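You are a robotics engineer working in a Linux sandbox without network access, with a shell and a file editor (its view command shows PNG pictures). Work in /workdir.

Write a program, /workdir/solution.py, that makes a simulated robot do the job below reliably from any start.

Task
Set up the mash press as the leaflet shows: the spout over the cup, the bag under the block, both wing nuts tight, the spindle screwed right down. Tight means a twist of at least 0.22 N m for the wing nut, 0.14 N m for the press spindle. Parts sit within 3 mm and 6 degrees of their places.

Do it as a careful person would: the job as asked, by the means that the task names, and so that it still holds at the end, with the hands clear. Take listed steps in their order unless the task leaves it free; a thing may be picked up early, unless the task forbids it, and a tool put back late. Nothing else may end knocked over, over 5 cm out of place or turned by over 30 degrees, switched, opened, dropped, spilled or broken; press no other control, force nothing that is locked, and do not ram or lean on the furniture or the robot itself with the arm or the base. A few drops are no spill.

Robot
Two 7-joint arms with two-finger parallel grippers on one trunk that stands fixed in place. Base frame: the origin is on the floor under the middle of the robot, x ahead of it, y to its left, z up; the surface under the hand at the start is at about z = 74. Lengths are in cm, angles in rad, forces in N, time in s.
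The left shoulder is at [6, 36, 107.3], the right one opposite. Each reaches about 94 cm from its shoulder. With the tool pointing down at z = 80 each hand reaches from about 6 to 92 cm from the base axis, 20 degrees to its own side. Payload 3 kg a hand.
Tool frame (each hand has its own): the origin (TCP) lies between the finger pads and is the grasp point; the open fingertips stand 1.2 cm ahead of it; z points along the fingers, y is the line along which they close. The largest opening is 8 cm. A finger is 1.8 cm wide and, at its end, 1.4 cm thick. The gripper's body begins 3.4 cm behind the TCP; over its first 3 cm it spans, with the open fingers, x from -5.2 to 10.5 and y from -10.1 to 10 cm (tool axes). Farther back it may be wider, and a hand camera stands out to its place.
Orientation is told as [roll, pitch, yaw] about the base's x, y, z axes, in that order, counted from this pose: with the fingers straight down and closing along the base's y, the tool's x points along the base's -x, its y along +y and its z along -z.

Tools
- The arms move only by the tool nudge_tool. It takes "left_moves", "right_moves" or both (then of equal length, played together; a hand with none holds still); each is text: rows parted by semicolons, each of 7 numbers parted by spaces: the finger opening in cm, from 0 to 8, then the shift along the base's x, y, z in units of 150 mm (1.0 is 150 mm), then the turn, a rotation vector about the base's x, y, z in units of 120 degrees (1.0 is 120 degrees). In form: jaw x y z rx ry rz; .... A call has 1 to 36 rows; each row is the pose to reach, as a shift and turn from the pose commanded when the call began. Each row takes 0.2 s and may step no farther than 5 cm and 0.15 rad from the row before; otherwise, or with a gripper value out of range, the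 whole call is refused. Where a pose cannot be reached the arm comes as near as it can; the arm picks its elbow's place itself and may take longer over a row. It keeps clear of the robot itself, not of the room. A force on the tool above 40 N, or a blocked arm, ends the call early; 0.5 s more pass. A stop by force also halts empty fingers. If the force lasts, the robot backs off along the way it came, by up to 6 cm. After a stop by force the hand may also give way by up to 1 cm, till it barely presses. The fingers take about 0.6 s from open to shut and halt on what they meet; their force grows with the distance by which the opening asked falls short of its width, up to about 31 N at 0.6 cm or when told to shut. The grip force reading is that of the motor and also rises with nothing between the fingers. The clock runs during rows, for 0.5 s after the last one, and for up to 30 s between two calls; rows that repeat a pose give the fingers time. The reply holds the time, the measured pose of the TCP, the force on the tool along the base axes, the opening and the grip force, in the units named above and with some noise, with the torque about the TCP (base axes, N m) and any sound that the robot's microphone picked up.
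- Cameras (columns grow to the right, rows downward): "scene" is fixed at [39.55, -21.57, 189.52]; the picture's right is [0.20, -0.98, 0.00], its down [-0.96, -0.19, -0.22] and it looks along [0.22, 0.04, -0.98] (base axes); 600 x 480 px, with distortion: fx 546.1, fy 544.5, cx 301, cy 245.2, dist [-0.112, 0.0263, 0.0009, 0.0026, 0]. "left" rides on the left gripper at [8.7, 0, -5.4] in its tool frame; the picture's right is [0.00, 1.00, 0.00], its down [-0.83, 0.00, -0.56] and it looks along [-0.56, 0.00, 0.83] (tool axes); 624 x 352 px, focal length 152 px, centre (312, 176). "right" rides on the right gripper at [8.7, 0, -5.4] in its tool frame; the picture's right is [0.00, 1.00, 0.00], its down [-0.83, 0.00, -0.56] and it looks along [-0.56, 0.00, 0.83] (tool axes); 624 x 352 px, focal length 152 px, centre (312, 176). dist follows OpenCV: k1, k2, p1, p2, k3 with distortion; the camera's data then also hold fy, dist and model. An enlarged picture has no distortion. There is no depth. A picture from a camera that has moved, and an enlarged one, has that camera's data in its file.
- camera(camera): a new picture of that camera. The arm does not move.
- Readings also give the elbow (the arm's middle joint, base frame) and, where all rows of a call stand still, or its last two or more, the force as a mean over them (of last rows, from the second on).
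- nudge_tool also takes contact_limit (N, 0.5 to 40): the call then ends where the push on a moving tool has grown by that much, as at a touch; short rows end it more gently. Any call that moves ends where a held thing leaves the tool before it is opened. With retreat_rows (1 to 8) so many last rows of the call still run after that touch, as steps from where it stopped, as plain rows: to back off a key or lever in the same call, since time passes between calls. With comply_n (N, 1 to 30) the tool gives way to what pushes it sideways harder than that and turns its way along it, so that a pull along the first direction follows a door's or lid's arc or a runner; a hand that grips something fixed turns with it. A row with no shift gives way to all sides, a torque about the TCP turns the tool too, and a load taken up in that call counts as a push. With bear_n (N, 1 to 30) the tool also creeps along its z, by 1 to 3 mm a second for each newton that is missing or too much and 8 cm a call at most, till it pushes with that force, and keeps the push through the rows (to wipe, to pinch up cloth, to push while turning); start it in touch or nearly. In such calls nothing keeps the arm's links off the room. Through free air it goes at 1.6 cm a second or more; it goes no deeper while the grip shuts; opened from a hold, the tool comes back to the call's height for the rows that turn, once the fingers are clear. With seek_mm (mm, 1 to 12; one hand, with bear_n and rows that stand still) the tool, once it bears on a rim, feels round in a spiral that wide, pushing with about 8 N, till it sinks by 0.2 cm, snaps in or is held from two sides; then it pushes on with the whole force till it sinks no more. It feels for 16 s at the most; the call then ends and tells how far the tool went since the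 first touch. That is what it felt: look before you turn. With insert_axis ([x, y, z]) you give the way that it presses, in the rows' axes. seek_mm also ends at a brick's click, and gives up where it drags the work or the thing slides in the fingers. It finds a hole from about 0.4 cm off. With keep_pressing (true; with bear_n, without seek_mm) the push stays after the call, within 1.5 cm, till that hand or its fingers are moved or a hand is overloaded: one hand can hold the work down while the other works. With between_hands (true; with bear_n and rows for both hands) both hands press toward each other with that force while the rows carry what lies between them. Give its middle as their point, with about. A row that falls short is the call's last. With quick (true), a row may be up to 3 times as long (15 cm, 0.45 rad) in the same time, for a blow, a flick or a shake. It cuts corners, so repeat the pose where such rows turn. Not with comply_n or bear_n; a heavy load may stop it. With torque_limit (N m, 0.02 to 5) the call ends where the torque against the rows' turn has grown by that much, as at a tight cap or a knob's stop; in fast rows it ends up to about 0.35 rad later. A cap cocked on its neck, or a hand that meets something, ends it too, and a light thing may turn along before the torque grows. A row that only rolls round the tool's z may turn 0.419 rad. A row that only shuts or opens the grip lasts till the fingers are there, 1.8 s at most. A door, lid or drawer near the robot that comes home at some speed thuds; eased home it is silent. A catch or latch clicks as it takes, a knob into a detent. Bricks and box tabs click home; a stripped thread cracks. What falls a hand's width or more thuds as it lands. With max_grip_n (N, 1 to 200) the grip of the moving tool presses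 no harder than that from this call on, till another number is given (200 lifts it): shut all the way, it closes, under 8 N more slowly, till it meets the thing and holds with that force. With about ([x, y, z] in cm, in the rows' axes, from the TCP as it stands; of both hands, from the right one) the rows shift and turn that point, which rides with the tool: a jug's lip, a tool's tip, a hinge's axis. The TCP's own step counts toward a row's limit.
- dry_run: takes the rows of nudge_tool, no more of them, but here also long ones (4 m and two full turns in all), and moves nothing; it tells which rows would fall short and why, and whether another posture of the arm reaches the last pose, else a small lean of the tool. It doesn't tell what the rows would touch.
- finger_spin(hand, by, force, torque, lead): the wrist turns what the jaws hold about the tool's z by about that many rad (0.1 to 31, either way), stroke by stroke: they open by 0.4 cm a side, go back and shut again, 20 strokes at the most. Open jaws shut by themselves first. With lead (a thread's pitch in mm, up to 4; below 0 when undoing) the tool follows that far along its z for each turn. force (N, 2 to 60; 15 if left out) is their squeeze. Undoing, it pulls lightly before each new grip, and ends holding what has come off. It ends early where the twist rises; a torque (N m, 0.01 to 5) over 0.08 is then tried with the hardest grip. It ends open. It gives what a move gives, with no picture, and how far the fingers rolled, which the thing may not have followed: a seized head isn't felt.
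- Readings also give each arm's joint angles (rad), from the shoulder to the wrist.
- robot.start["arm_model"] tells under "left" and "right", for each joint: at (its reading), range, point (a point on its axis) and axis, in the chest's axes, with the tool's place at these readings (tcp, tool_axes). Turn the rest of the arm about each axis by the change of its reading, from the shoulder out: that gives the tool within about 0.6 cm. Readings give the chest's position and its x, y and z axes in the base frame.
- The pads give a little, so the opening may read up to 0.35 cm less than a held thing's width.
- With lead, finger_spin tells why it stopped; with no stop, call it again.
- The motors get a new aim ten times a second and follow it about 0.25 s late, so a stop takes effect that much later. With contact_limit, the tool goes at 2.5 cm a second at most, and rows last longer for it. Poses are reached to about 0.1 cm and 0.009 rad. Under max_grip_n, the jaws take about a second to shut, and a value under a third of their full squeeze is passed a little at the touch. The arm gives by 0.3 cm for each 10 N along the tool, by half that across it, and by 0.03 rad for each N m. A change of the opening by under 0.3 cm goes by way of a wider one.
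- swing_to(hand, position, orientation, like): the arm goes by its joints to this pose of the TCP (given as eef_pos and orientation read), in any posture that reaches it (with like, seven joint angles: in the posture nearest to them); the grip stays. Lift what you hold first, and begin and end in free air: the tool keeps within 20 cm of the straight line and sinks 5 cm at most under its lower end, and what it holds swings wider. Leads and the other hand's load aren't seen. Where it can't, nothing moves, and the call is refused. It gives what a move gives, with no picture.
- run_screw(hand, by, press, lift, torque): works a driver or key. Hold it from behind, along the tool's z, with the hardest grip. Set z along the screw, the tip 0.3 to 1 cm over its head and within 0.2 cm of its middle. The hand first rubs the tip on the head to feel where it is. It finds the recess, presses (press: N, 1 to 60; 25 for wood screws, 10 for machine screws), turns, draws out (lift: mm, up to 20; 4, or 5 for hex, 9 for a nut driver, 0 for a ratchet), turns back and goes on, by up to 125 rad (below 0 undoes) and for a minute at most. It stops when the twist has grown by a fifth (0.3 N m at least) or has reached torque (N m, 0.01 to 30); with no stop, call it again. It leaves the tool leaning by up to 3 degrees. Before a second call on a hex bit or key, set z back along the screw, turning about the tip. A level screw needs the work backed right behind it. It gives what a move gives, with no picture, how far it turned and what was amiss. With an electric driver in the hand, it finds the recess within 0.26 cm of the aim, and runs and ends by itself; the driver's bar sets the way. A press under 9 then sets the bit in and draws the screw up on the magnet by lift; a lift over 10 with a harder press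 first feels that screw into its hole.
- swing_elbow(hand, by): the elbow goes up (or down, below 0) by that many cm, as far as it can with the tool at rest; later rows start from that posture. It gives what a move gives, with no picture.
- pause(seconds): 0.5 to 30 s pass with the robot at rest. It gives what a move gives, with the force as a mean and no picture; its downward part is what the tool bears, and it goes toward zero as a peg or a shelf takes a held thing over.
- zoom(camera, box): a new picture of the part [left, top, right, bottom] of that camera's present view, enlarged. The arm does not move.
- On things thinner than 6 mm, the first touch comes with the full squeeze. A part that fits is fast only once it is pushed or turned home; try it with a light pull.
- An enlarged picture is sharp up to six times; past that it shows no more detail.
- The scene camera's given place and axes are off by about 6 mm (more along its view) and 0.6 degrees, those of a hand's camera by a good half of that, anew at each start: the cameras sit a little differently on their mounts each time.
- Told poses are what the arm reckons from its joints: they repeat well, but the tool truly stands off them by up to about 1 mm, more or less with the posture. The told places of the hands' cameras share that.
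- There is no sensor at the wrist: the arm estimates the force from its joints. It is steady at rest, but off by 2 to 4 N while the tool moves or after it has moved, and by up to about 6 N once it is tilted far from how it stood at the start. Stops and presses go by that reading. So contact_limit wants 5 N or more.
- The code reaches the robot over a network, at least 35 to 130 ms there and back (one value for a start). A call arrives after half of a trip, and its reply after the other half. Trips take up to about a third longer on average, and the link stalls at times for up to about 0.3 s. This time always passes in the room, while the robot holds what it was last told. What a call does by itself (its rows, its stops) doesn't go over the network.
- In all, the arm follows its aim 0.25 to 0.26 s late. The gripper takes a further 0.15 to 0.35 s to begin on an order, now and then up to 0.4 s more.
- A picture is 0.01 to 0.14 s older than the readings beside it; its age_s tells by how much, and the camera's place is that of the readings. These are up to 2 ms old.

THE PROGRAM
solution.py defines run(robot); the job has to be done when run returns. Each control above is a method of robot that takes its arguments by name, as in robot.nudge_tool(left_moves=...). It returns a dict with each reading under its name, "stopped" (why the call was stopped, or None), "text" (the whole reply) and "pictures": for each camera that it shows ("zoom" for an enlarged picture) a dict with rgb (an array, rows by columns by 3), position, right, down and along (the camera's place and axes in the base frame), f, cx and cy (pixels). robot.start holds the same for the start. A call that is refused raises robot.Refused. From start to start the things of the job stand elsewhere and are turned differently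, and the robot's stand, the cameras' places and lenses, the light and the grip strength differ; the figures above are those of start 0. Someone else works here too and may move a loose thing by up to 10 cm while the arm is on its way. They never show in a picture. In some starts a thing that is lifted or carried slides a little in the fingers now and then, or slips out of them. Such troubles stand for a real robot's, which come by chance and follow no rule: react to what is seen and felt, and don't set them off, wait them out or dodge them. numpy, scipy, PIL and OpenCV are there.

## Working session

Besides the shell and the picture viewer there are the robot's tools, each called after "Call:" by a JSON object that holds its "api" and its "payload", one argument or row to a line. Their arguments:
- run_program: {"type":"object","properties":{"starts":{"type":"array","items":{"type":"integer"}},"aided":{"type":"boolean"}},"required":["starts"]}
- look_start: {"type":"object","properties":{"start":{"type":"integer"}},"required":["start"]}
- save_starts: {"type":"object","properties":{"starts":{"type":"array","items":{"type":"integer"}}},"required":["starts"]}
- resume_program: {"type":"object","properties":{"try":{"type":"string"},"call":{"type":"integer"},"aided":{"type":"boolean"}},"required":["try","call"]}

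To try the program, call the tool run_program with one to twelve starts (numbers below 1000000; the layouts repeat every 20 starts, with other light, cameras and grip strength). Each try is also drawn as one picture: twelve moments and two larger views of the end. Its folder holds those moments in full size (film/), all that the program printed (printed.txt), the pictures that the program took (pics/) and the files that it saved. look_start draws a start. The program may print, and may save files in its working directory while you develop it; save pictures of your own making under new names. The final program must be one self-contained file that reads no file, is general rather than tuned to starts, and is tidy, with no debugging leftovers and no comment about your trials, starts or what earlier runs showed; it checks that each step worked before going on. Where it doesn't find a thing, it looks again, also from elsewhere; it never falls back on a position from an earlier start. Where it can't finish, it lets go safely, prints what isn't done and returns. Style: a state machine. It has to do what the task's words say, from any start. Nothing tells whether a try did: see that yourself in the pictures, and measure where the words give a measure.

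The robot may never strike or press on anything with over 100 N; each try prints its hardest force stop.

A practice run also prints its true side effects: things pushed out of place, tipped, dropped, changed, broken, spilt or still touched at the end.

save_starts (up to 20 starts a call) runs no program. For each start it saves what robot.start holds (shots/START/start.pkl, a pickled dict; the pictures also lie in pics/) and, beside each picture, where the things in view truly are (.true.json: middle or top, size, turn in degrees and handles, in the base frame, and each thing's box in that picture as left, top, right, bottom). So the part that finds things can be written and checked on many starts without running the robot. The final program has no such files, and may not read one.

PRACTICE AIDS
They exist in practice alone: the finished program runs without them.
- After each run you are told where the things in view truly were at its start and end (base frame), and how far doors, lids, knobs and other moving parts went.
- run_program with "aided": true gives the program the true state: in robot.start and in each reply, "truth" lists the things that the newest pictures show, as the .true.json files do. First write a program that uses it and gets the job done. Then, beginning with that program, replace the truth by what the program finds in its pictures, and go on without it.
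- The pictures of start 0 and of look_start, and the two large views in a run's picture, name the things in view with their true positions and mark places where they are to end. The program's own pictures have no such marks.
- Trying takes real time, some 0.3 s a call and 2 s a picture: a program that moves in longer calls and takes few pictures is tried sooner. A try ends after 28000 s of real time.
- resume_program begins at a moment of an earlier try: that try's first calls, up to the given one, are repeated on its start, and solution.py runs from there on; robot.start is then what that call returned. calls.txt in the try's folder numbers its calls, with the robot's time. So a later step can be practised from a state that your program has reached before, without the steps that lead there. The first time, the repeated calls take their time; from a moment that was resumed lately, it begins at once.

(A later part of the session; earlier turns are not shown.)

```bash
cd /workdir; cat src/50_scene.py; cat t_78.py; cat src/30_view.py
```

```text
# --------------------------------------------------------------------------------------- scene

CLEAR = 0.68    # the belief that leaves no doubt about how a thing lies,
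SURE = 0.5      # that which it takes to find one,
LIKELY = 0.35   # and that which confirms one where it is expected


@dataclass
class Thread:
    """How a part is screwed down."""
    pitch: float
    torque: float               # the reading to stop at, well above what counts as tight
    hold: Hold


NUT_THREAD = Thread(0.125, 0.6, Hold(yawed(PI / 2, z=1.6), 1.8, 5.5))
SPINDLE_THREAD = Thread(0.3, 0.45, Hold(pose(z=9.5), 4.55, 6.2, 20))


@dataclass(eq=False)
class Thing:
    """Something on the table. A part of the press also has a seat, in the press's frame."""
    name: str
    seat: np.ndarray = None
    guide: "Thing" = None       # what it is centred on
    mouth: float = 0.0          # this far above its seat it enters its guide
    caught: float = 0.0         # from this far above its seat it slides home by itself
    drop: float = 0.0           # this far above its seat it is let go at the latest
    thread: Thread = None
    place: np.ndarray = None
    tight: bool = False
    done: bool = False
    setbacks: int = 0
    failures: list = field(default_factory=list)    # tool poses that came to nothing

    @property
    def kind(self):
        return KINDS[self.name]

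    @property
    def keyed(self):
        """Whether it matters how it is turned in its seat."""
        return self.name in ("pan", "beam")

    @property
    def press_on(self):
        return 0.0 if self.name == "bag" else 0.3


class Scene:
    """All that is known to stand on the table."""

    def __init__(self):
        press = self.press = Thing("press", np.eye(4))
        barrel = self.barrel = Thing("barrel", pose(z=4.95), press, 0.6, 0.35)
        self.parts = [
            Thing("cup", pose(RING, z=0.6), press, 0.5, 0.3),
            Thing("pan", pose(z=BED), press, 0.7, 0.4),
            barrel,
            Thing("bag", pose(z=5.4), press, 6.1, 4.0, 3.4),
            Thing("block", pose(z=10.65), barrel, 0.85, 0.5),
            Thing("beam", pose(z=SHOULDER), press, 3.6, 3.25),
            *[Thing("nut", pose(y=y, z=18.0), press, 1.6, 1.2, 0.7, NUT_THREAD) for y in (-POST, POST)],
            Thing("spindle", pose(z=14.2), press, 4.6, 2.0, 1.2, SPINDLE_THREAD),
        ]
        others = [Thing(name) for name in ("leaflet", "leaflet", "new stone", "old stone", "holder")]
        self.things = [self.press, *others, *self.parts]

    def seat_of(self, part):
        """Where the part is to end: as in the leaflet, but centred on its guide as that stands."""
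        nominal = self.press.place @ part.guide.seat
        return pose(*(part.guide.place - nominal)[:2, 3]) @ self.press.place @ part.seat

    def known(self, *but):
        return [thing for thing in self.things if thing not in but and thing.place is not None]

    def solids(self, *but):
        return [solid for thing in self.known(*but) for solid in placed(thing.kind.pieces, thing.place)]

    def cloud(self, *but):
        return np.concatenate([carry(thing.place, thing.kind.cloud) for thing in self.known(*but)])

    def find(self, thing, views, least=SURE, enough=0.0):
        """Looks for the thing at rest and, unless the belief in that is enough, lying in any way."""
        others, best = self.solids(thing), least
        kind, former, thing.place = thing.kind, thing.place, None
        for finds, doubt in (search(views, kind, others), 0.0), (hunt(views, kind, others, former), 0.04):
            for merit, place in finds:
                overlap = np.mean(distance(others, carry(place, kind.skin)) < 0.1)
                in_range = thing.seat is None or place[1, 3] > MILL_SIDE
                if merit - doubt > best and overlap < 0.25 and in_range:
                    best, thing.place = merit - doubt, kind.settled(place)
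            if best > enough:
                break
        return thing.place is not None

    def find_all(self, views):
        """Large things go first, as they explain what would pass for small ones."""
        for thing in sorted(self.things, key=lambda thing: -thing.kind.size):
            if thing.place is None:
                self.find(thing, views)
        for part in self.parts:
            if part.place is None:
                self.find(part, views, enough=SURE)


from devlib import *
V,S,H=load_run('059_start78'); vs=[v for v in V.values() if v.hand.side=='right']
print(H['right'].white,H['left'].white,len(vs))
stack([Image.fromarray(v.rgb.astype(np.uint8)).resize((520,293)) for v in vs[:6]],3).save('tmp/v.png')
k=KINDS['press']; P=yawed(0,72.07,-14,74)
for i in (0,7,14):
    w=vs[i:i+7]
    print([(round(b,2),vec(p)[[0,1,5]]) for b,p in search(w,k,[])])
    near=nearest_views(w,P[:3,3]+4*UP,[],4); p=refine(near,k,P,[],.5); print(vec(p),'edge',edge_match(near,k,p,[]),'colour',colour_match(near,k,p,[]),'spill',spill(near,k,p,[]))
    pts=carry(p,k.skin[k.colours=='walnut']); t=np.concatenate([sample(np.float32(v.tones()),v.project(pts[v.sees(pts,placed(k.pieces,p))])) for v in near]); print(np.percentile(t,[10,50,90],axis=0))
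# -------------------------------------------------------------------------------------- vision

# Redness, yellowness and lightness against the table's grey: usual values and their spread.
COLOURS = {
    "blue": ((-0.65, -0.40, -0.5), (0.30, 0.16, 0.9)),
    "navy": ((-0.05, -0.22, -0.2), (0.07, 0.09, 0.6)),
    "red": ((0.90, 0.03, -0.5), (0.28, 0.12, 0.9)),
    "brass": ((0.26, 0.90, -0.3), (0.12, 0.30, 0.9)),
    "pine": ((0.20, 0.33, -0.1), (0.06, 0.09, 0.7)),
    "walnut": ((0.30, 0.17, -0.5), (0.10, 0.08, 0.6)),
    "cream": ((0.05, 0.14, 0.1), (0.04, 0.045, 0.45)),
    "white": ((0.01, 0.02, 0.35), (0.05, 0.06, 0.35)),
    "steel": ((0.00, -0.01, -0.5), (0.05, 0.06, 0.6)),
    "dark": ((0.00, -0.01, -1.3), (0.07, 0.07, 0.45)),
    "bright": ((0.02, 0.04, 0.45), (0.05, 0.08, 0.13)),
    "paper": ((0.01, 0.005, 0.42), (0.04, 0.04, 0.14)),
    "chalk": ((0.04, 0.075, 0.38), (0.035, 0.04, 0.17)),
    "clay": ((0.20, 0.18, -0.1), (0.05, 0.05, 0.5)),
}


def sample(image, pixels):
    """Values of an image between its pixels; 0 outside."""
    flat = pixels.reshape(-1, 2).astype(np.float32).clip(-1e4, 1e4)
    padded = np.resize(flat, (len(flat) // 1024 + 1, 1024, 2))
    values = cv2.remap(image, padded, None, cv2.INTER_LINEAR).reshape(-1, *image.shape[2:])
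    return values[:len(flat)].reshape(*pixels.shape[:-1], *image.shape[2:])


class View:
    """One picture of a hand camera."""

    def __init__(self, picture, hand):
        self.hand, self.tool = hand, hand.tool
        self.fingers = placed(gripper(hand.width)[:7], self.tool)
        self.rgb = picture["rgb"]
        self.focal = picture["f"]
        self.centre = np.array([picture["cx"], picture["cy"]]) - 0.5
        axes = np.array([picture[name] for name in ("right", "down", "along")]).T
        self.told = pose(*picture["position"], Rotation.from_matrix(axes).as_rotvec())

    @property
    def camera(self):
        return self.told @ self.hand.mount

    def project(self, points, camera=None):
        camera = self.camera if camera is None else camera
        local = (points - camera[:3, 3]) @ camera[:3, :3]
        return self.centre + self.focal * local[..., :2] / np.maximum(local[..., 2:], 0.01)

    def scale(self, point):
        """Pixels for each cm at that point."""
        return self.focal / max((point - self.camera[:3, 3]) @ self.camera[:3, 2], 1.0)

    def frames(self, points):
        pixels = self.project(points)
        return np.all((pixels > 3) & (pixels < np.array(self.rgb.shape[1::-1]) - 4), axis=-1)

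    def sees(self, points, screens=()):
        inside = self.frames(points)
        inside[inside] = ~hidden([*screens, *self.fingers], points[inside], self.camera[:3, 3])
        return inside

    @lru_cache(12)
    def tones(self):
        logs = np.log(cv2.GaussianBlur(np.float32(self.rgb), (0, 0), 0.8) / self.hand.white + 0.05)
        tones = logs @ np.array([[1, 0, 1 / 3], [-1, 1, 1 / 3], [0, -1, 1 / 3]])
        return np.float16(np.minimum(tones, (9.0, 9.0, 0.45)))

    @lru_cache(24)
    def likeness(self, colour):
        """How well each pixel fits the colour, from 0 to 1."""
        usual, spread = np.float32(COLOURS[colour])
        misfit = (((self.tones() - usual) / spread) ** 2).sum(axis=-1)
        return np.exp(-(misfit / 4) ** 2)

    def pierced(self):
        """How surely each pixel lies on or just beside a field of small dark holes, from 0 to 1."""
        scale = self.focal / 27
        blur = max(0.8, 0.08 * scale)
        dy, dx = np.gradient(cv2.GaussianBlur(np.log(np.float32(self.rgb).mean(axis=2) + 25), (0, 0), blur))
        (yy, xy), xx = np.gradient(dy), np.gradient(dx, axis=1)
        pits = xx + yy - np.hypot(xx - yy, 2 * xy)
        disc = cv2.getStructuringElement(cv2.MORPH_ELLIPSE, 2 * [2 * int(0.9 * scale) + 1])
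        for step in (cv2.dilate, cv2.erode, cv2.erode, cv2.dilate, cv2.dilate):
            pits = step(pits, disc)
        return np.float32(np.interp(pits / np.median(pits), (1.6, 3.2), (0.0, 1.0)))

    @lru_cache(12)
    def tinted(self, colours):
        """How well each pixel fits any of the colours, with thin gaps closed."""
        if colours == ("pierced",):
            return self.pierced()
        best = np.max([self.likeness(colour) for colour in colours], axis=0)
        return cv2.morphologyEx(best, cv2.MORPH_CLOSE, np.ones((5, 5)))

    @lru_cache(20)
    def edges(self, blur):
        """The direction and the strength of the change at each pixel."""
        rgb = np.float32(self.rgb)
        level = cv2.GaussianBlur(rgb.mean(axis=2), (0, 0), 5 * blur) + 25
        slopes = np.gradient(cv2.GaussianBlur(rgb, (0, 0), blur * 0.9), axis=(0, 1))
        dy, dx = np.array(slopes) * (blur / level)[..., None]
        return np.dstack([(dx * dx - dy * dy).mean(2), (2 * dx * dy).mean(2)])

    def contrast(self, pixels, normals, blur):
        """How strongly the picture changes across, and not along, lines with these normals."""
        tensor = sample(self.edges(round(blur * 2) / 2), pixels)
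        x, y = normals[..., 0], normals[..., 1]
        return np.sqrt(np.maximum(tensor[..., 0] * (x * x - y * y) + tensor[..., 1] * 2 * x * y, 0))


def sureness(contrast):
    return contrast ** 2 / (contrast ** 2 + 0.025 ** 2)


class Trace:
    """The outline that a thing would have in a view, and the edges found near it."""

    def __init__(self, view, kind, place, screens):
        self.view = view
        solids = placed(kind.pieces, place)
        self.scale = view.scale((place @ kind.mark.frame)[:3, 3])
        self.blur = max(1.0, 0.035 * self.scale)
        points, ways = outline(solids, view.camera[:3, 3], kind.size / 28)
        seen = view.sees(points, [*solids, *screens])
        points, ways = points[seen], ways[seen]
        self.points = carry(inverse(place), points)
        self.pixels = view.project(points)
        self.normals = unit(view.project(points + 0.01 * ways) - self.pixels)[:, ::-1] * (1, -1)

    def agreement(self, shifts=np.zeros((1, 2)), blur=1.0):
        """The share of the outline that lies on edges, for each shift of it in the picture."""
        pixels = self.pixels + shifts[:, None]
        return sureness(self.view.contrast(pixels, self.normals, blur * self.blur)).mean(axis=1)

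    def slide(self, slack):
        """Shifts the whole outline by up to slack cm to where it fits best."""
        for blur in (2.0, 1.0):
            run = spaced(-slack * self.scale, slack * self.scale, blur * self.blur)
            shifts = np.array(list(product(run, run)))
            self.pixels = self.pixels + shifts[np.argmax(self.agreement(shifts, blur))]
            slack = 2.5 * self.blur / self.scale

    def snap(self, reach):
        """Moves each point to the clearest edge within reach cm across the outline."""
        reach = max(reach * self.scale, 1.8 * self.blur)
        run = spaced(-reach, reach, self.blur / 2)
        pixels = self.pixels[:, None] + run[:, None] * self.normals[:, None]
        profile = self.view.contrast(pixels, self.normals[:, None], self.blur)
        before, middle, after = profile[:, :-2], profile[:, 1:-1], profile[:, 2:]
        merit = np.where((middle >= before) & (middle > after), middle, 0)
        best = np.argmax(merit * np.exp(-(run[1:-1] / reach) ** 2), axis=1)[:, None]
        before, middle, after, merit = (np.take_along_axis(values, best, 1)[:, 0]
                                        for values in (before, middle, after, merit))
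        between = (after - before) / np.maximum(4 * middle - 2 * before - 2 * after, 1e-9)
        across = run[1:-1][best[:, 0]] + between.clip(-0.5, 0.5) * (run[1] - run[0])
        self.pixels = self.pixels + across[:, None] * self.normals
        self.weights = sureness(merit)

    def misfit(self, place, mount):
        pixels = self.view.project(carry(place, self.points), self.view.told @ mount)
        return ((pixels - self.pixels) * self.normals).sum(axis=1) / self.blur


def traces(views, kind, place, screens):
    found = [Trace(view, kind, place, screens) for view in views]
    return [trace for trace in found if len(trace.points) >= 12]


def refine(views, kind, start, screens=(), slack=0.5, play=ON_TABLE, frame=None, mount_of=None):
    """Fits a thing's outline to the pictures and returns its pose.

    play tells how far it may shift along and turn about the axes of frame. With mount_of, the
    seat of that hand's camera is fitted along with it.
    """
    frame = pose(*start[:3, 3]) if frame is None else frame
    spread = np.r_[play, np.array([0.4, 0.4, 0.4, 0.008, 0.008, 0.008]) * bool(mount_of)]
    free = np.flatnonzero(spread)
    prior, values = 1 / spread[free] ** 2, np.zeros(12)
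    if mount_of:
        values[6:] = *mount_of.mount[:3, 3], *cv2.Rodrigues(mount_of.mount[:3, :3])[0][:, 0]
    held = inverse(frame) @ start

    def place_at(values):
        return frame @ pose(*values[:3], values[3:6]) @ held

    def misfits(values):
        place, mount = place_at(values), pose(*values[6:9], values[9:])
        return np.concatenate([
            trace.misfit(place, mount if trace.view.hand is mount_of else trace.view.hand.mount)
            for trace in found])

    for reach in (0.3, 0.2, 0.1, 0.1):
        found = traces(views, kind, place_at(values), screens)
        if not found:
            break
        for trace in found:
            if slack:
                trace.slide(slack)
            trace.snap(reach)
        slack = 0
        trust = np.concatenate([trace.weights * 60 / (len(trace.points) + 40) for trace in found])
        misfit = rest = misfits(values)
        slopes = np.array([(misfits(values + 1e-5 * np.eye(12)[k]) - misfit) / 1e-5 for k in free])
        for softness in (3.0, 1.5, 0.7):
            weighted = slopes * trust / (1 + (rest / (softness + 3 * np.median(abs(rest)))) ** 2)
            change = np.linalg.solve(weighted @ slopes.T + np.diag(prior),
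                                     weighted @ misfit + prior * values[free])
            rest = misfit - change @ slopes
        values[free] -= change
        if mount_of:
            mount_of.mount = pose(*values[6:9], values[9:])
    return place_at(values)


def colour_match(views, kind, place, screens=()):
    """The share of a thing's visible surface that has its colours, each colour counting alike."""
    points = carry(place, kind.skin)
    solids = [*placed(kind.pieces, place), *screens]
    shares = {colour: [] for colour in kind.colours if colour}
    for view in views:
        seen, pixels = view.sees(points, solids), view.project(points)
        for colour, values in shares.items():
            values.extend(sample(view.likeness(colour), pixels[seen & (kind.colours == colour)]))
    return np.mean([np.mean(values) for values in shares.values() if values] or [0.0])


def spill(views, kind, place, screens):
    """How much of a thing's marking colour shows just outside its outline."""
    points, values = carry(place, kind.halo), [0.0]
    for view in views:
        eye = view.camera[:3, 3]
        beside = ~hidden(placed(kind.marked, place), eye + 4 * (points - eye), eye)
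        pixels = view.project(points[beside & view.sees(points, screens)])
        values.extend(sample(view.likeness(kind.mark.colour), pixels))
    return np.mean(values)


def edge_match(views, kind, place, screens, slack=0.0):
    """The share of a thing's outline that lies on edges, if it may be off by slack cm."""
    shares, counts = [0.0], [1]
    for trace in traces(views, kind, place, screens):
        run = np.unique(np.linspace(-slack, slack, 5)) * trace.scale
        shares.append(trace.agreement(np.array(list(product(run, run)))).max())
        counts.append(len(trace.points))
    return np.average(shares, weights=counts)


def belief(views, kind, place, screens=()):
    """How well a thing at this place explains the pictures, from 0 to 1."""
    scene = views, kind, place, screens
    return np.sqrt(edge_match(*scene) * colour_match(*scene)) * (1 - spill(*scene))


def likeliest(views, kind, places, screens, slack):
    """The one of these rough places that suits the pictures best."""
    return max(places, key=lambda place: edge_match(views, kind, place, screens, slack)
               * (colour_match(views, kind, place, screens) + 0.3))


def by_accent(views, kind, place, screens):
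    """Of the poses that look like this one, that in which the thing's accent shows best."""
    accent = kind.accent
    points, total = carry_each(place @ accent.alike, accent.points), 0.0
    for view in views:
        tone, width = np.float32(view.tones()[..., accent.tone]), accent.width * view.scale(place[:3, 3])
        ridges = cv2.GaussianBlur(tone, (0, 0), width) - cv2.GaussianBlur(tone, (0, 0), 3 * width)
        total += np.tanh(sample(ridges, view.project(points)) / 0.08) * view.sees(points, screens)
    return place @ accent.alike[np.argmax(np.sum(total, axis=1))] if views else place


def by_shading(views, place):
    """The pose of the bag in the barrel, where its top is a bright disc that fades at the rim."""
    run = spaced(-0.6, 0.6, 0.03)
    shifts, total = np.array(list(product(run, run, [0.0]))), 0.0
    for view in views:
        level = cv2.GaussianBlur(np.float32(view.rgb).mean(axis=2), (0, 0), 0.08 * view.scale(place[:3, 3]))
        for radius, sign in ((2.2, 1), (2.65, -1)):
            ring = carry(place, Tube.circle(radius, 4.9, 0.3)[0])
            total += sign * sample(level, view.project(ring + shifts[:, None])).mean(axis=1)
    return pose(*shifts[np.argmax(total)]) @ place if views else place


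def confirmed(views, kind, place, screens):
    """The belief in a fitted pose, and that pose, put right by the thing's accent if it has one."""
    if kind.accent and kind.rests(place):
        turned = by_accent(views, kind, place, screens)
        if abs(tilt_of(turned) - tilt_of(place)) > 0.5:
            return 0.0, place
        place = refine(views, kind, turned, screens, 0.0) if kind.period else place
    return belief(views, kind, place, screens), place


CELL = 0.4
MILL_SIDE = -66.0       # the y beyond which the table holds only the mill and its parts
GRID = np.stack(np.meshgrid(np.arange(28, 102, CELL), np.arange(-104, 44, CELL), indexing="ij"), -1)


def from_above(views, colour, height, screens=()):
    """For each view: how the colour lies in the plane at that height; NaN where it is unseen."""
    points = np.dstack([GRID, np.full(GRID.shape[:2], TABLE + height)]).reshape(-1, 3)
    maps = []
    for view in views:
        values = sample(view.likeness(colour), view.project(points))
        maps.append(np.where(view.sees(points), values, np.nan).reshape(GRID.shape[:2]))
    taken = distance(screens, points).reshape(GRID.shape[:2]) < 0.3
    return np.where(taken, np.nan, maps)


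def guesses(views, kind, screens):
    """Lists of poses, one for each spot where the kind's mark shows on the table."""
    x, y, height = (kind.rest @ kind.mark.frame)[:3, 3]
    maps = from_above(views, kind.mark.colour, height, screens)
    shown = (np.nansum(maps, axis=0) + 0.03) / (np.isfinite(maps).sum(axis=0) + 0.3)
    count = int(np.linalg.norm(kind.mark.half) / CELL) + 5
    run = np.arange(-count, count + 1) * CELL
    patch = np.stack(np.meshgrid(run, run, [height], indexing="ij"), -1)[:, :, 0]
    places, merits = [yawed(yaw) @ pose(-x, -y) @ kind.rest for yaw in kind.yaws(kind.rest)], []
    for place in places:
        gap = distance(placed([kind.mark], place), patch)
        inside, around = gap < 0.1, (gap < 1.7) & (distance(placed(kind.marked, place), patch) > 0.7)
        kernel = inside / inside.sum() - 0.7 * around / around.sum()
        merits.append(cv2.filter2D(shown, -1, kernel, borderType=cv2.BORDER_CONSTANT))
    merits = np.array(merits)
    best = merits.max(axis=0)
    peaks = (best == ndimage.maximum_filter(best, 9)) & (best > max(0.08, 0.3 * best.max()))
    lists = []
    for i, j in sorted(np.argwhere(peaks), key=lambda cell: -best[tuple(cell)]):
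        taken = [solid for earlier in lists for solid in placed([kind.mark], earlier[0])]
        if len(lists) < 8 and distance(taken, np.r_[GRID[i, j], TABLE + height]) > 1.5:
            lists.append([pose(*GRID[i, j], TABLE) @ places[k] for k in np.argsort(-merits[:, i, j])
                          if merits[k, i, j] > 0.8 * best[i, j]])
    return lists


def nearest_views(views, spot, screens, count):
    return sorted((view for view in views if view.sees(spot[None], screens)[0]),
                  key=lambda view: -view.scale(spot))[:count]


def search(views, kind, screens=()):
    """Where such a thing may rest on the table, as (belief, pose) pairs."""
    for places in guesses(views, kind, screens):
        near = nearest_views(views, (places[0] @ kind.mark.frame)[:3, 3], screens, 4)
        if colour_match(near, kind, places[0], screens) < 0.15:
            continue
        for slack in (0.45, 0.0):
            place = likeliest(near[:3], kind, places, (), slack)
            place = refine(near, kind, place, screens, slack * (1 + 0.1 * kind.size))
            shift = pose(*(place @ kind.mark.frame)[:2, 3] - (places[0] @ kind.mark.frame)[:2, 3])
            places = [place] + [shift @ other for other in places]
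        yield confirmed(near, kind, place, screens)


def filling(views, kind, points, screens):
    """How surely the points are filled with the kind's tints, by those views that can tell."""
    values = np.array([sample(view.tinted(kind.tints), view.project(points)) for view in views])
    framed = np.array([view.frames(points) for view in views])
    likely = (values > 0.3).sum(axis=0) >= np.maximum(0.4 * framed.sum(axis=0), 2)
    points, values = points[likely], values[:, likely]
    twins = [solid for solid in screens if solid[0].colour in (*kind.tints, "paper")]
    for view, row in zip(views, values):
        eye = view.camera[:3, 3]
        row[~view.sees(points, screens) | hidden(twins, eye + 4 * (points - eye), eye)] = 2.0
    lowest_three = np.sort(np.vstack([values, np.full(len(points), 2.0)]), axis=0)[:3]
    filled = np.zeros(len(likely), np.float32)
    filled[likely] = np.where(lowest_three > 1, 0.2, lowest_three).mean(axis=0) ** 2
    return filled


def lumps(views, kind, screens):
    """The middles of the largest lumps of the kind's tints that no known thing explains."""
    grid = GRID[:, GRID[0, :, 1] > MILL_SIDE][::2, ::2]
    layers = [np.dstack([grid, np.full(grid.shape[:2], z)]) for z in TABLE + np.arange(0.8, 22, 2 * CELL)]
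    filled = np.array([filling(views, kind, layer.reshape(-1, 3), screens) for layer in layers])
    filled = filled.reshape(-1, *layers[0].shape[:2])
    labels, count = ndimage.label(filled > max(0.25, 0.45 * filled.max()), np.ones((3, 3, 3)))
    masses = ndimage.sum(filled ** 2, labels, range(1, count + 1))
    return [np.average(np.array(layers)[labels == k + 1], axis=0, weights=filled[labels == k + 1])
            for k in np.argsort(-masses)[:3]]


def climbs(views, kind, middle, screens):
    """Poses in which the thing fills out the lump at this middle, found by random search; one upright."""
    body = kind.skin if "red" not in kind.tints else kind.skin[kind.colours == "red"]
    centre, faces = body.mean(axis=0), ConvexHull(body).equations
    shell = body + 0.8 * faces[np.argmax(body @ faces[:, :3].T + faces[:, 3], axis=1), :3]
    shell = shell[(shell @ faces[:, :3].T + faces[:, 3]).max(axis=1) > 0.5]
    run = np.arange(-3 - 0.7 * kind.size, 3 + 0.7 * kind.size, CELL)
    cube = middle + np.stack(np.meshgrid(run, run, run, indexing="ij"), -1).reshape(-1, 3)
    taken = (distance(screens, cube) < -0.2) | (cube[:, 2] < TABLE - 0.2)
    filled = np.zeros(len(cube))
    filled[~taken] = filling(views, kind, cube[~taken], screens)
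    filled, taken = (np.float32(values).reshape(3 * [len(run)]) for values in (filled, taken))

    def mean_at(volume, places, points):
        cells = (carry_each(places, points[::len(points) // 120 + 1]) - middle - run[0]) / CELL
        return ndimage.map_coordinates(volume, cells.transpose(2, 0, 1), order=1).mean(axis=1)

    chance = np.random.default_rng(0)
    places, merits = np.array(400 * [pose(*middle - centre)]), np.full(400, -9.0)
    for stride in [9.0, *np.geomspace(1.0, 0.1, 50)]:
        moves = np.array(400 * [np.eye(4)])
        moves[:, :3, :3] = Rotation.from_rotvec(chance.normal(0, 0.3 * stride, (400, 3))).as_matrix()
        moves[:, :3, 3] = chance.normal(0, 0.6 * min(stride, 1.0), (400, 3))
        tried = places @ pose(*centre) @ moves @ pose(*-centre)
        heights = tried[:, 2] @ np.r_[centre, 1.0] - middle[2]
        gains = (mean_at(filled, tried, body) - 0.7 * mean_at(filled, tried, shell)
                 - 2 * mean_at(taken, tried, kind.skin) - 0.04 * heights)
        places[gains > merits], merits = tried[gains > merits], np.maximum(gains, merits)
    distinct, apart = [], np.clip(0.13 * kind.size, 0.5, 0.8)
    for place in places[np.argsort(-merits)]:
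        points = carry(place, kind.skin)
        if len(distinct) < 10 and all(distance(placed(kind.pieces, other), points).max() > apart
                                      for other in distinct):
            distinct.append(place)
    return distinct + [pose(*carry(distinct[0], centre) - centre)]


def fit_freely(views, kind, place, screens):
    """The belief in the pose near this one that fits best, and that pose."""
    for slack in (0.5, 0.0):
        place = by_accent(views, kind, place, screens) if kind.accent else place
        place = refine(views, kind, place, screens, slack, LOOSE, pose(*carry(place, kind.skin).mean(axis=0)))
    return belief(views, kind, place, screens), place


def hunt(views, kind, screens=(), former=None):
    """Where such a thing may lie in any way, also on other things, as (belief, pose) pairs."""
    if former is not None:
        yield fit_freely(views, kind, former, screens)
    for middle in lumps(views, kind, screens):
        near = nearest_views(views, middle, (), 5)
        fallen = [refine(near, kind, pose(*middle[:2], TABLE) @ place, screens, 1.0) for place in kind.fallen]
        for place in climbs(near, kind, middle, screens) + fallen if len(near) > 1 else ():
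            yield fit_freely(near, kind, place, screens)


def table_grey(views):
    """The colour in which a hand's camera shows the table."""
    points = np.array(list(product(range(40, 82), range(-50, 20), [TABLE])))
    return np.median(np.concatenate(
        [sample(view.rgb, view.project(points[view.sees(points)])) for view in views]), axis=0)
```

```bash
cd /workdir; ls runs | tail -10; cat runs/059_start82/printed.txt | head -60; grep -n -i "force\|stopped" runs/059_start82/log.txt | head -20
```

```text
058_start72
058_start74
059_start75
059_start76
059_start77
059_start78
059_start79
059_start80
059_start82
059_start83
cup: it is not where it was
bag: it lies off the middle
peer [-0.06 -0.3 ] [ 0.03 -0.07] [(' pan', [65.3, -19.0]), ('rrel', [67.1, -19.1]), (' bag', [67.0, -19.4])]
peer [-0.03 -0.09] [-0.03  0.09] [(' pan', [65.4, -18.9]), ('rrel', [67.0, -18.9]), (' bag', [67.0, -19.1])]
nut: it slipped from the fingers
nut: it slipped from the fingers
nut: it slipped from the fingers
nut: it is not in its seat
nut: could not get over it
The press is set up.
63:   #63 t=144 r n7 p=[57.03, -19.0, 77.29] o=[0.002, -0.004, 0.206] F=[2.0, -1.1, 1.4] Tz=0.01 w=4.67 el=130 q1=0.7 q5=0.4 stopped in row 7 (right hand): the force on the tool changed by as much as was asked; the commanded pose now l
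92:   #84 t=180 r n8 p=[62.01, -20.84, 80.4] o=[0.0, 0.0, -1.226] F=[1.0, 0.5, 0.3] Tz=0.14 w=0.35 el=130 q1=0.6 q5=0.3 stopped in row 8 (right hand): the force on the tool changed by as much as was asked; the commanded pose now l
121:   #105 t=213 r n8 p=[67.02, -19.01, 84.54] o=[-0.004, -0.002, 0.786] F=[0.4, -0.9, 0.3] Tz=0.07 w=6.99 el=130 q1=0.4 q5=0.1 stopped in row 8 (right hand): the force on the tool changed by as much as was asked; the commanded pose now l
192:   #159 t=320 r n9 p=[66.91, -18.9, 88.34] o=[0.004, -0.151, 0.845] F=[2.1, -1.5, 1.0] Tz=0.08 w=2.7 el=132 q1=-0.1 q5=-0.1 stopped in row 9 (right hand): the force on the tool changed by as much as was asked; the commanded pose now l
223:   #181 t=355 r n20 p=[66.97, -19.01, 95.3] o=[0.007, -0.017, 1.556] F=[-0.6, -0.5, -1.0] Tz=0.08 w=3.57 el=133 q1=-0.0 q5=-0.1 stopped in row 6 (right hand): the force on the tool changed by as much as was asked; the commanded pose now l
230:   #188 t=364 r n20 p=[67.2, -18.9, 95.33] o=[0.024, 0.0, 1.56] F=[1.4, 0.0, 0.5] Tz=0.07 w=3.57 el=133 q1=0.0 q5=-0.1 stopped in row 6 (right hand): the force on the tool changed by as much as was asked; the commanded pose now l
237:   #195 t=373 r n20 p=[67.1, -18.94, 95.23] o=[0.014, -0.007, 1.548] F=[0.5, -3.3, 1.3] Tz=-0.31 w=3.57 el=133 q1=0.0 q5=-0.1 stopped in row 7 (right hand): the force on the tool changed by as much as was asked; the commanded pose now l
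244:   #202 t=381 r n20 p=[66.96, -18.82, 95.37] o=[0.0, -0.005, 1.56] F=[0.3, -1.4, 0.0] Tz=-0.09 w=3.57 el=133 q1=0.0 q5=-0.1 stopped in row 6 (right hand): the force on the tool changed by as much as was asked; the commanded pose now l
251:   #209 t=390 r n20 p=[66.89, -18.94, 95.3] o=[0.009, 0.002, 1.555] F=[0.7, -1.3, 0.3] Tz=0.05 w=3.57 el=133 q1=0.0 q5=-0.1 stopped in row 6 (right hand): the force on the tool changed by as much as was asked; the commanded pose now l
258:   #216 t=399 r n20 p=[66.87, -19.12, 94.65] o=[0.005, -0.016, 1.555] F=[1.1, -2.4, -1.6] Tz=-0.03 w=3.57 el=133 q1=-0.0 q5=-0.1 stopped in row 9 (right hand): the force on the tool changed by as much as was asked; the commanded pose now l
282:   #233 t=424 r n16 p=[66.99, -36.13, 90.92] o=[0.005, 0.0, 0.588] F=[0.3, -0.5, 0.9] Tz=-0.18 w=0.0 el=133 q1=-0.0 q5=0.0 stopped in row 12 (right hand): the held thing left the tool; the commanded pose is now the measured one
311:   #260 t=487 r n36 p=[52.99, -38.79, 80.15] o=[0.617, 0.276, 0.657] F=[-0.9, 0.4, 0.7] Tz=-0.11 w=0.0 el=129 q1=-0.0 q5=0.3 stopped in row 21 (right hand): the held thing left the tool; the commanded pose is now the measured one
409:   #344 t=671 r n18 p=[67.0, -26.9, 97.6] o=[0.002, 0.001, 0.594] F=[1.3, -0.2, -2.0] Tz=-0.13 w=0.0 el=134 q1=0.6 q5=0.2 stopped in row 18 (right hand): the held thing left the tool; the commanded pose is now the measured one heard: thud
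434:   #365 t=720 r n4 p=[66.74, -33.47, 86.47] o=[0.0, -0.15, 1.326] F=[1.1, -1.3, -0.9] Tz=-0.01 w=4.41 el=132 q1=0.3 q5=0.4 stopped in row 3 (right hand): the force on the tool passed its limit at 40 N (the readings are from after the stops so far: 1, the hardest at 40 N
461:   #384 t=760 r n9 p=[54.03, -44.0, 75.64] o=[-0.003, -0.152, 0.82] F=[-0.2, -0.8, -1.3] Tz=0.15 w=1.8 el=131 q1=-0.2 q5=0.6 stopped in row 9 (right hand): the force on the tool changed by as much as was asked; the commanded pose now l stops so far: 1, the hardest at 40 N
493:   #409 t=804 r n9 p=[66.99, -26.83, 94.28] o=[0.002, -0.002, 0.593] F=[0.9, -1.7, -0.7] Tz=0.08 w=1.77 el=134 q1=-0.1 q5=-0.1 stopped in row 8 (right hand): the force on the tool changed by as much as was asked; the commanded pose now l stops so far: 1, the hardest at 40 N
555:   #470 t=917 r n9 p=[67.07, -26.79, 93.59] o=[0.002, 0.0, -0.477] F=[2.1, 1.2, -0.6] Tz=-0.26 w=1.8 el=134 q1=0.2 q5=0.0 stopped in row 9 (right hand): the torque grew by the amount asked; the commanded pose is now the measured one stops so far: 1, the hardest at 40 N
586:   #501 t=960 r n9 p=[67.01, -11.23, 94.18] o=[0.0, 0.003, 0.787] F=[1.2, -2.5, -0.2] Tz=-0.05 w=1.8 el=132 q1=0.4 q5=0.0 stopped in row 9 (right hand): the force on the tool changed by as much as was asked; the commanded pose now l stops so far: 1, the hardest at 40 N
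648:   #562 t=1076 r n9 p=[67.0, -11.19, 93.62] o=[0.01, -0.003, -0.295] F=[1.0, 0.1, -0.9] Tz=0.08 w=1.8 el=132 q1=0.5 q5=0.1 stopped in row 9 (right hand): the torque grew by the amount asked; the commanded pose is now the measured one stops so far: 1, the hardest at 40 N
715:   #631 t=1188 r n19 p=[66.96, -18.94, 98.6] o=[0.004, -0.496, 0.59] F=[1.2, -1.9, -1.1] Tz=0.24 w=4.87 el=136 q1=-0.2 q5=0.2 stopped in row 18 (right hand): the force on the tool changed by as much as was asked; the commanded pose now  stops so far: 1, the hardest at 40 N
```

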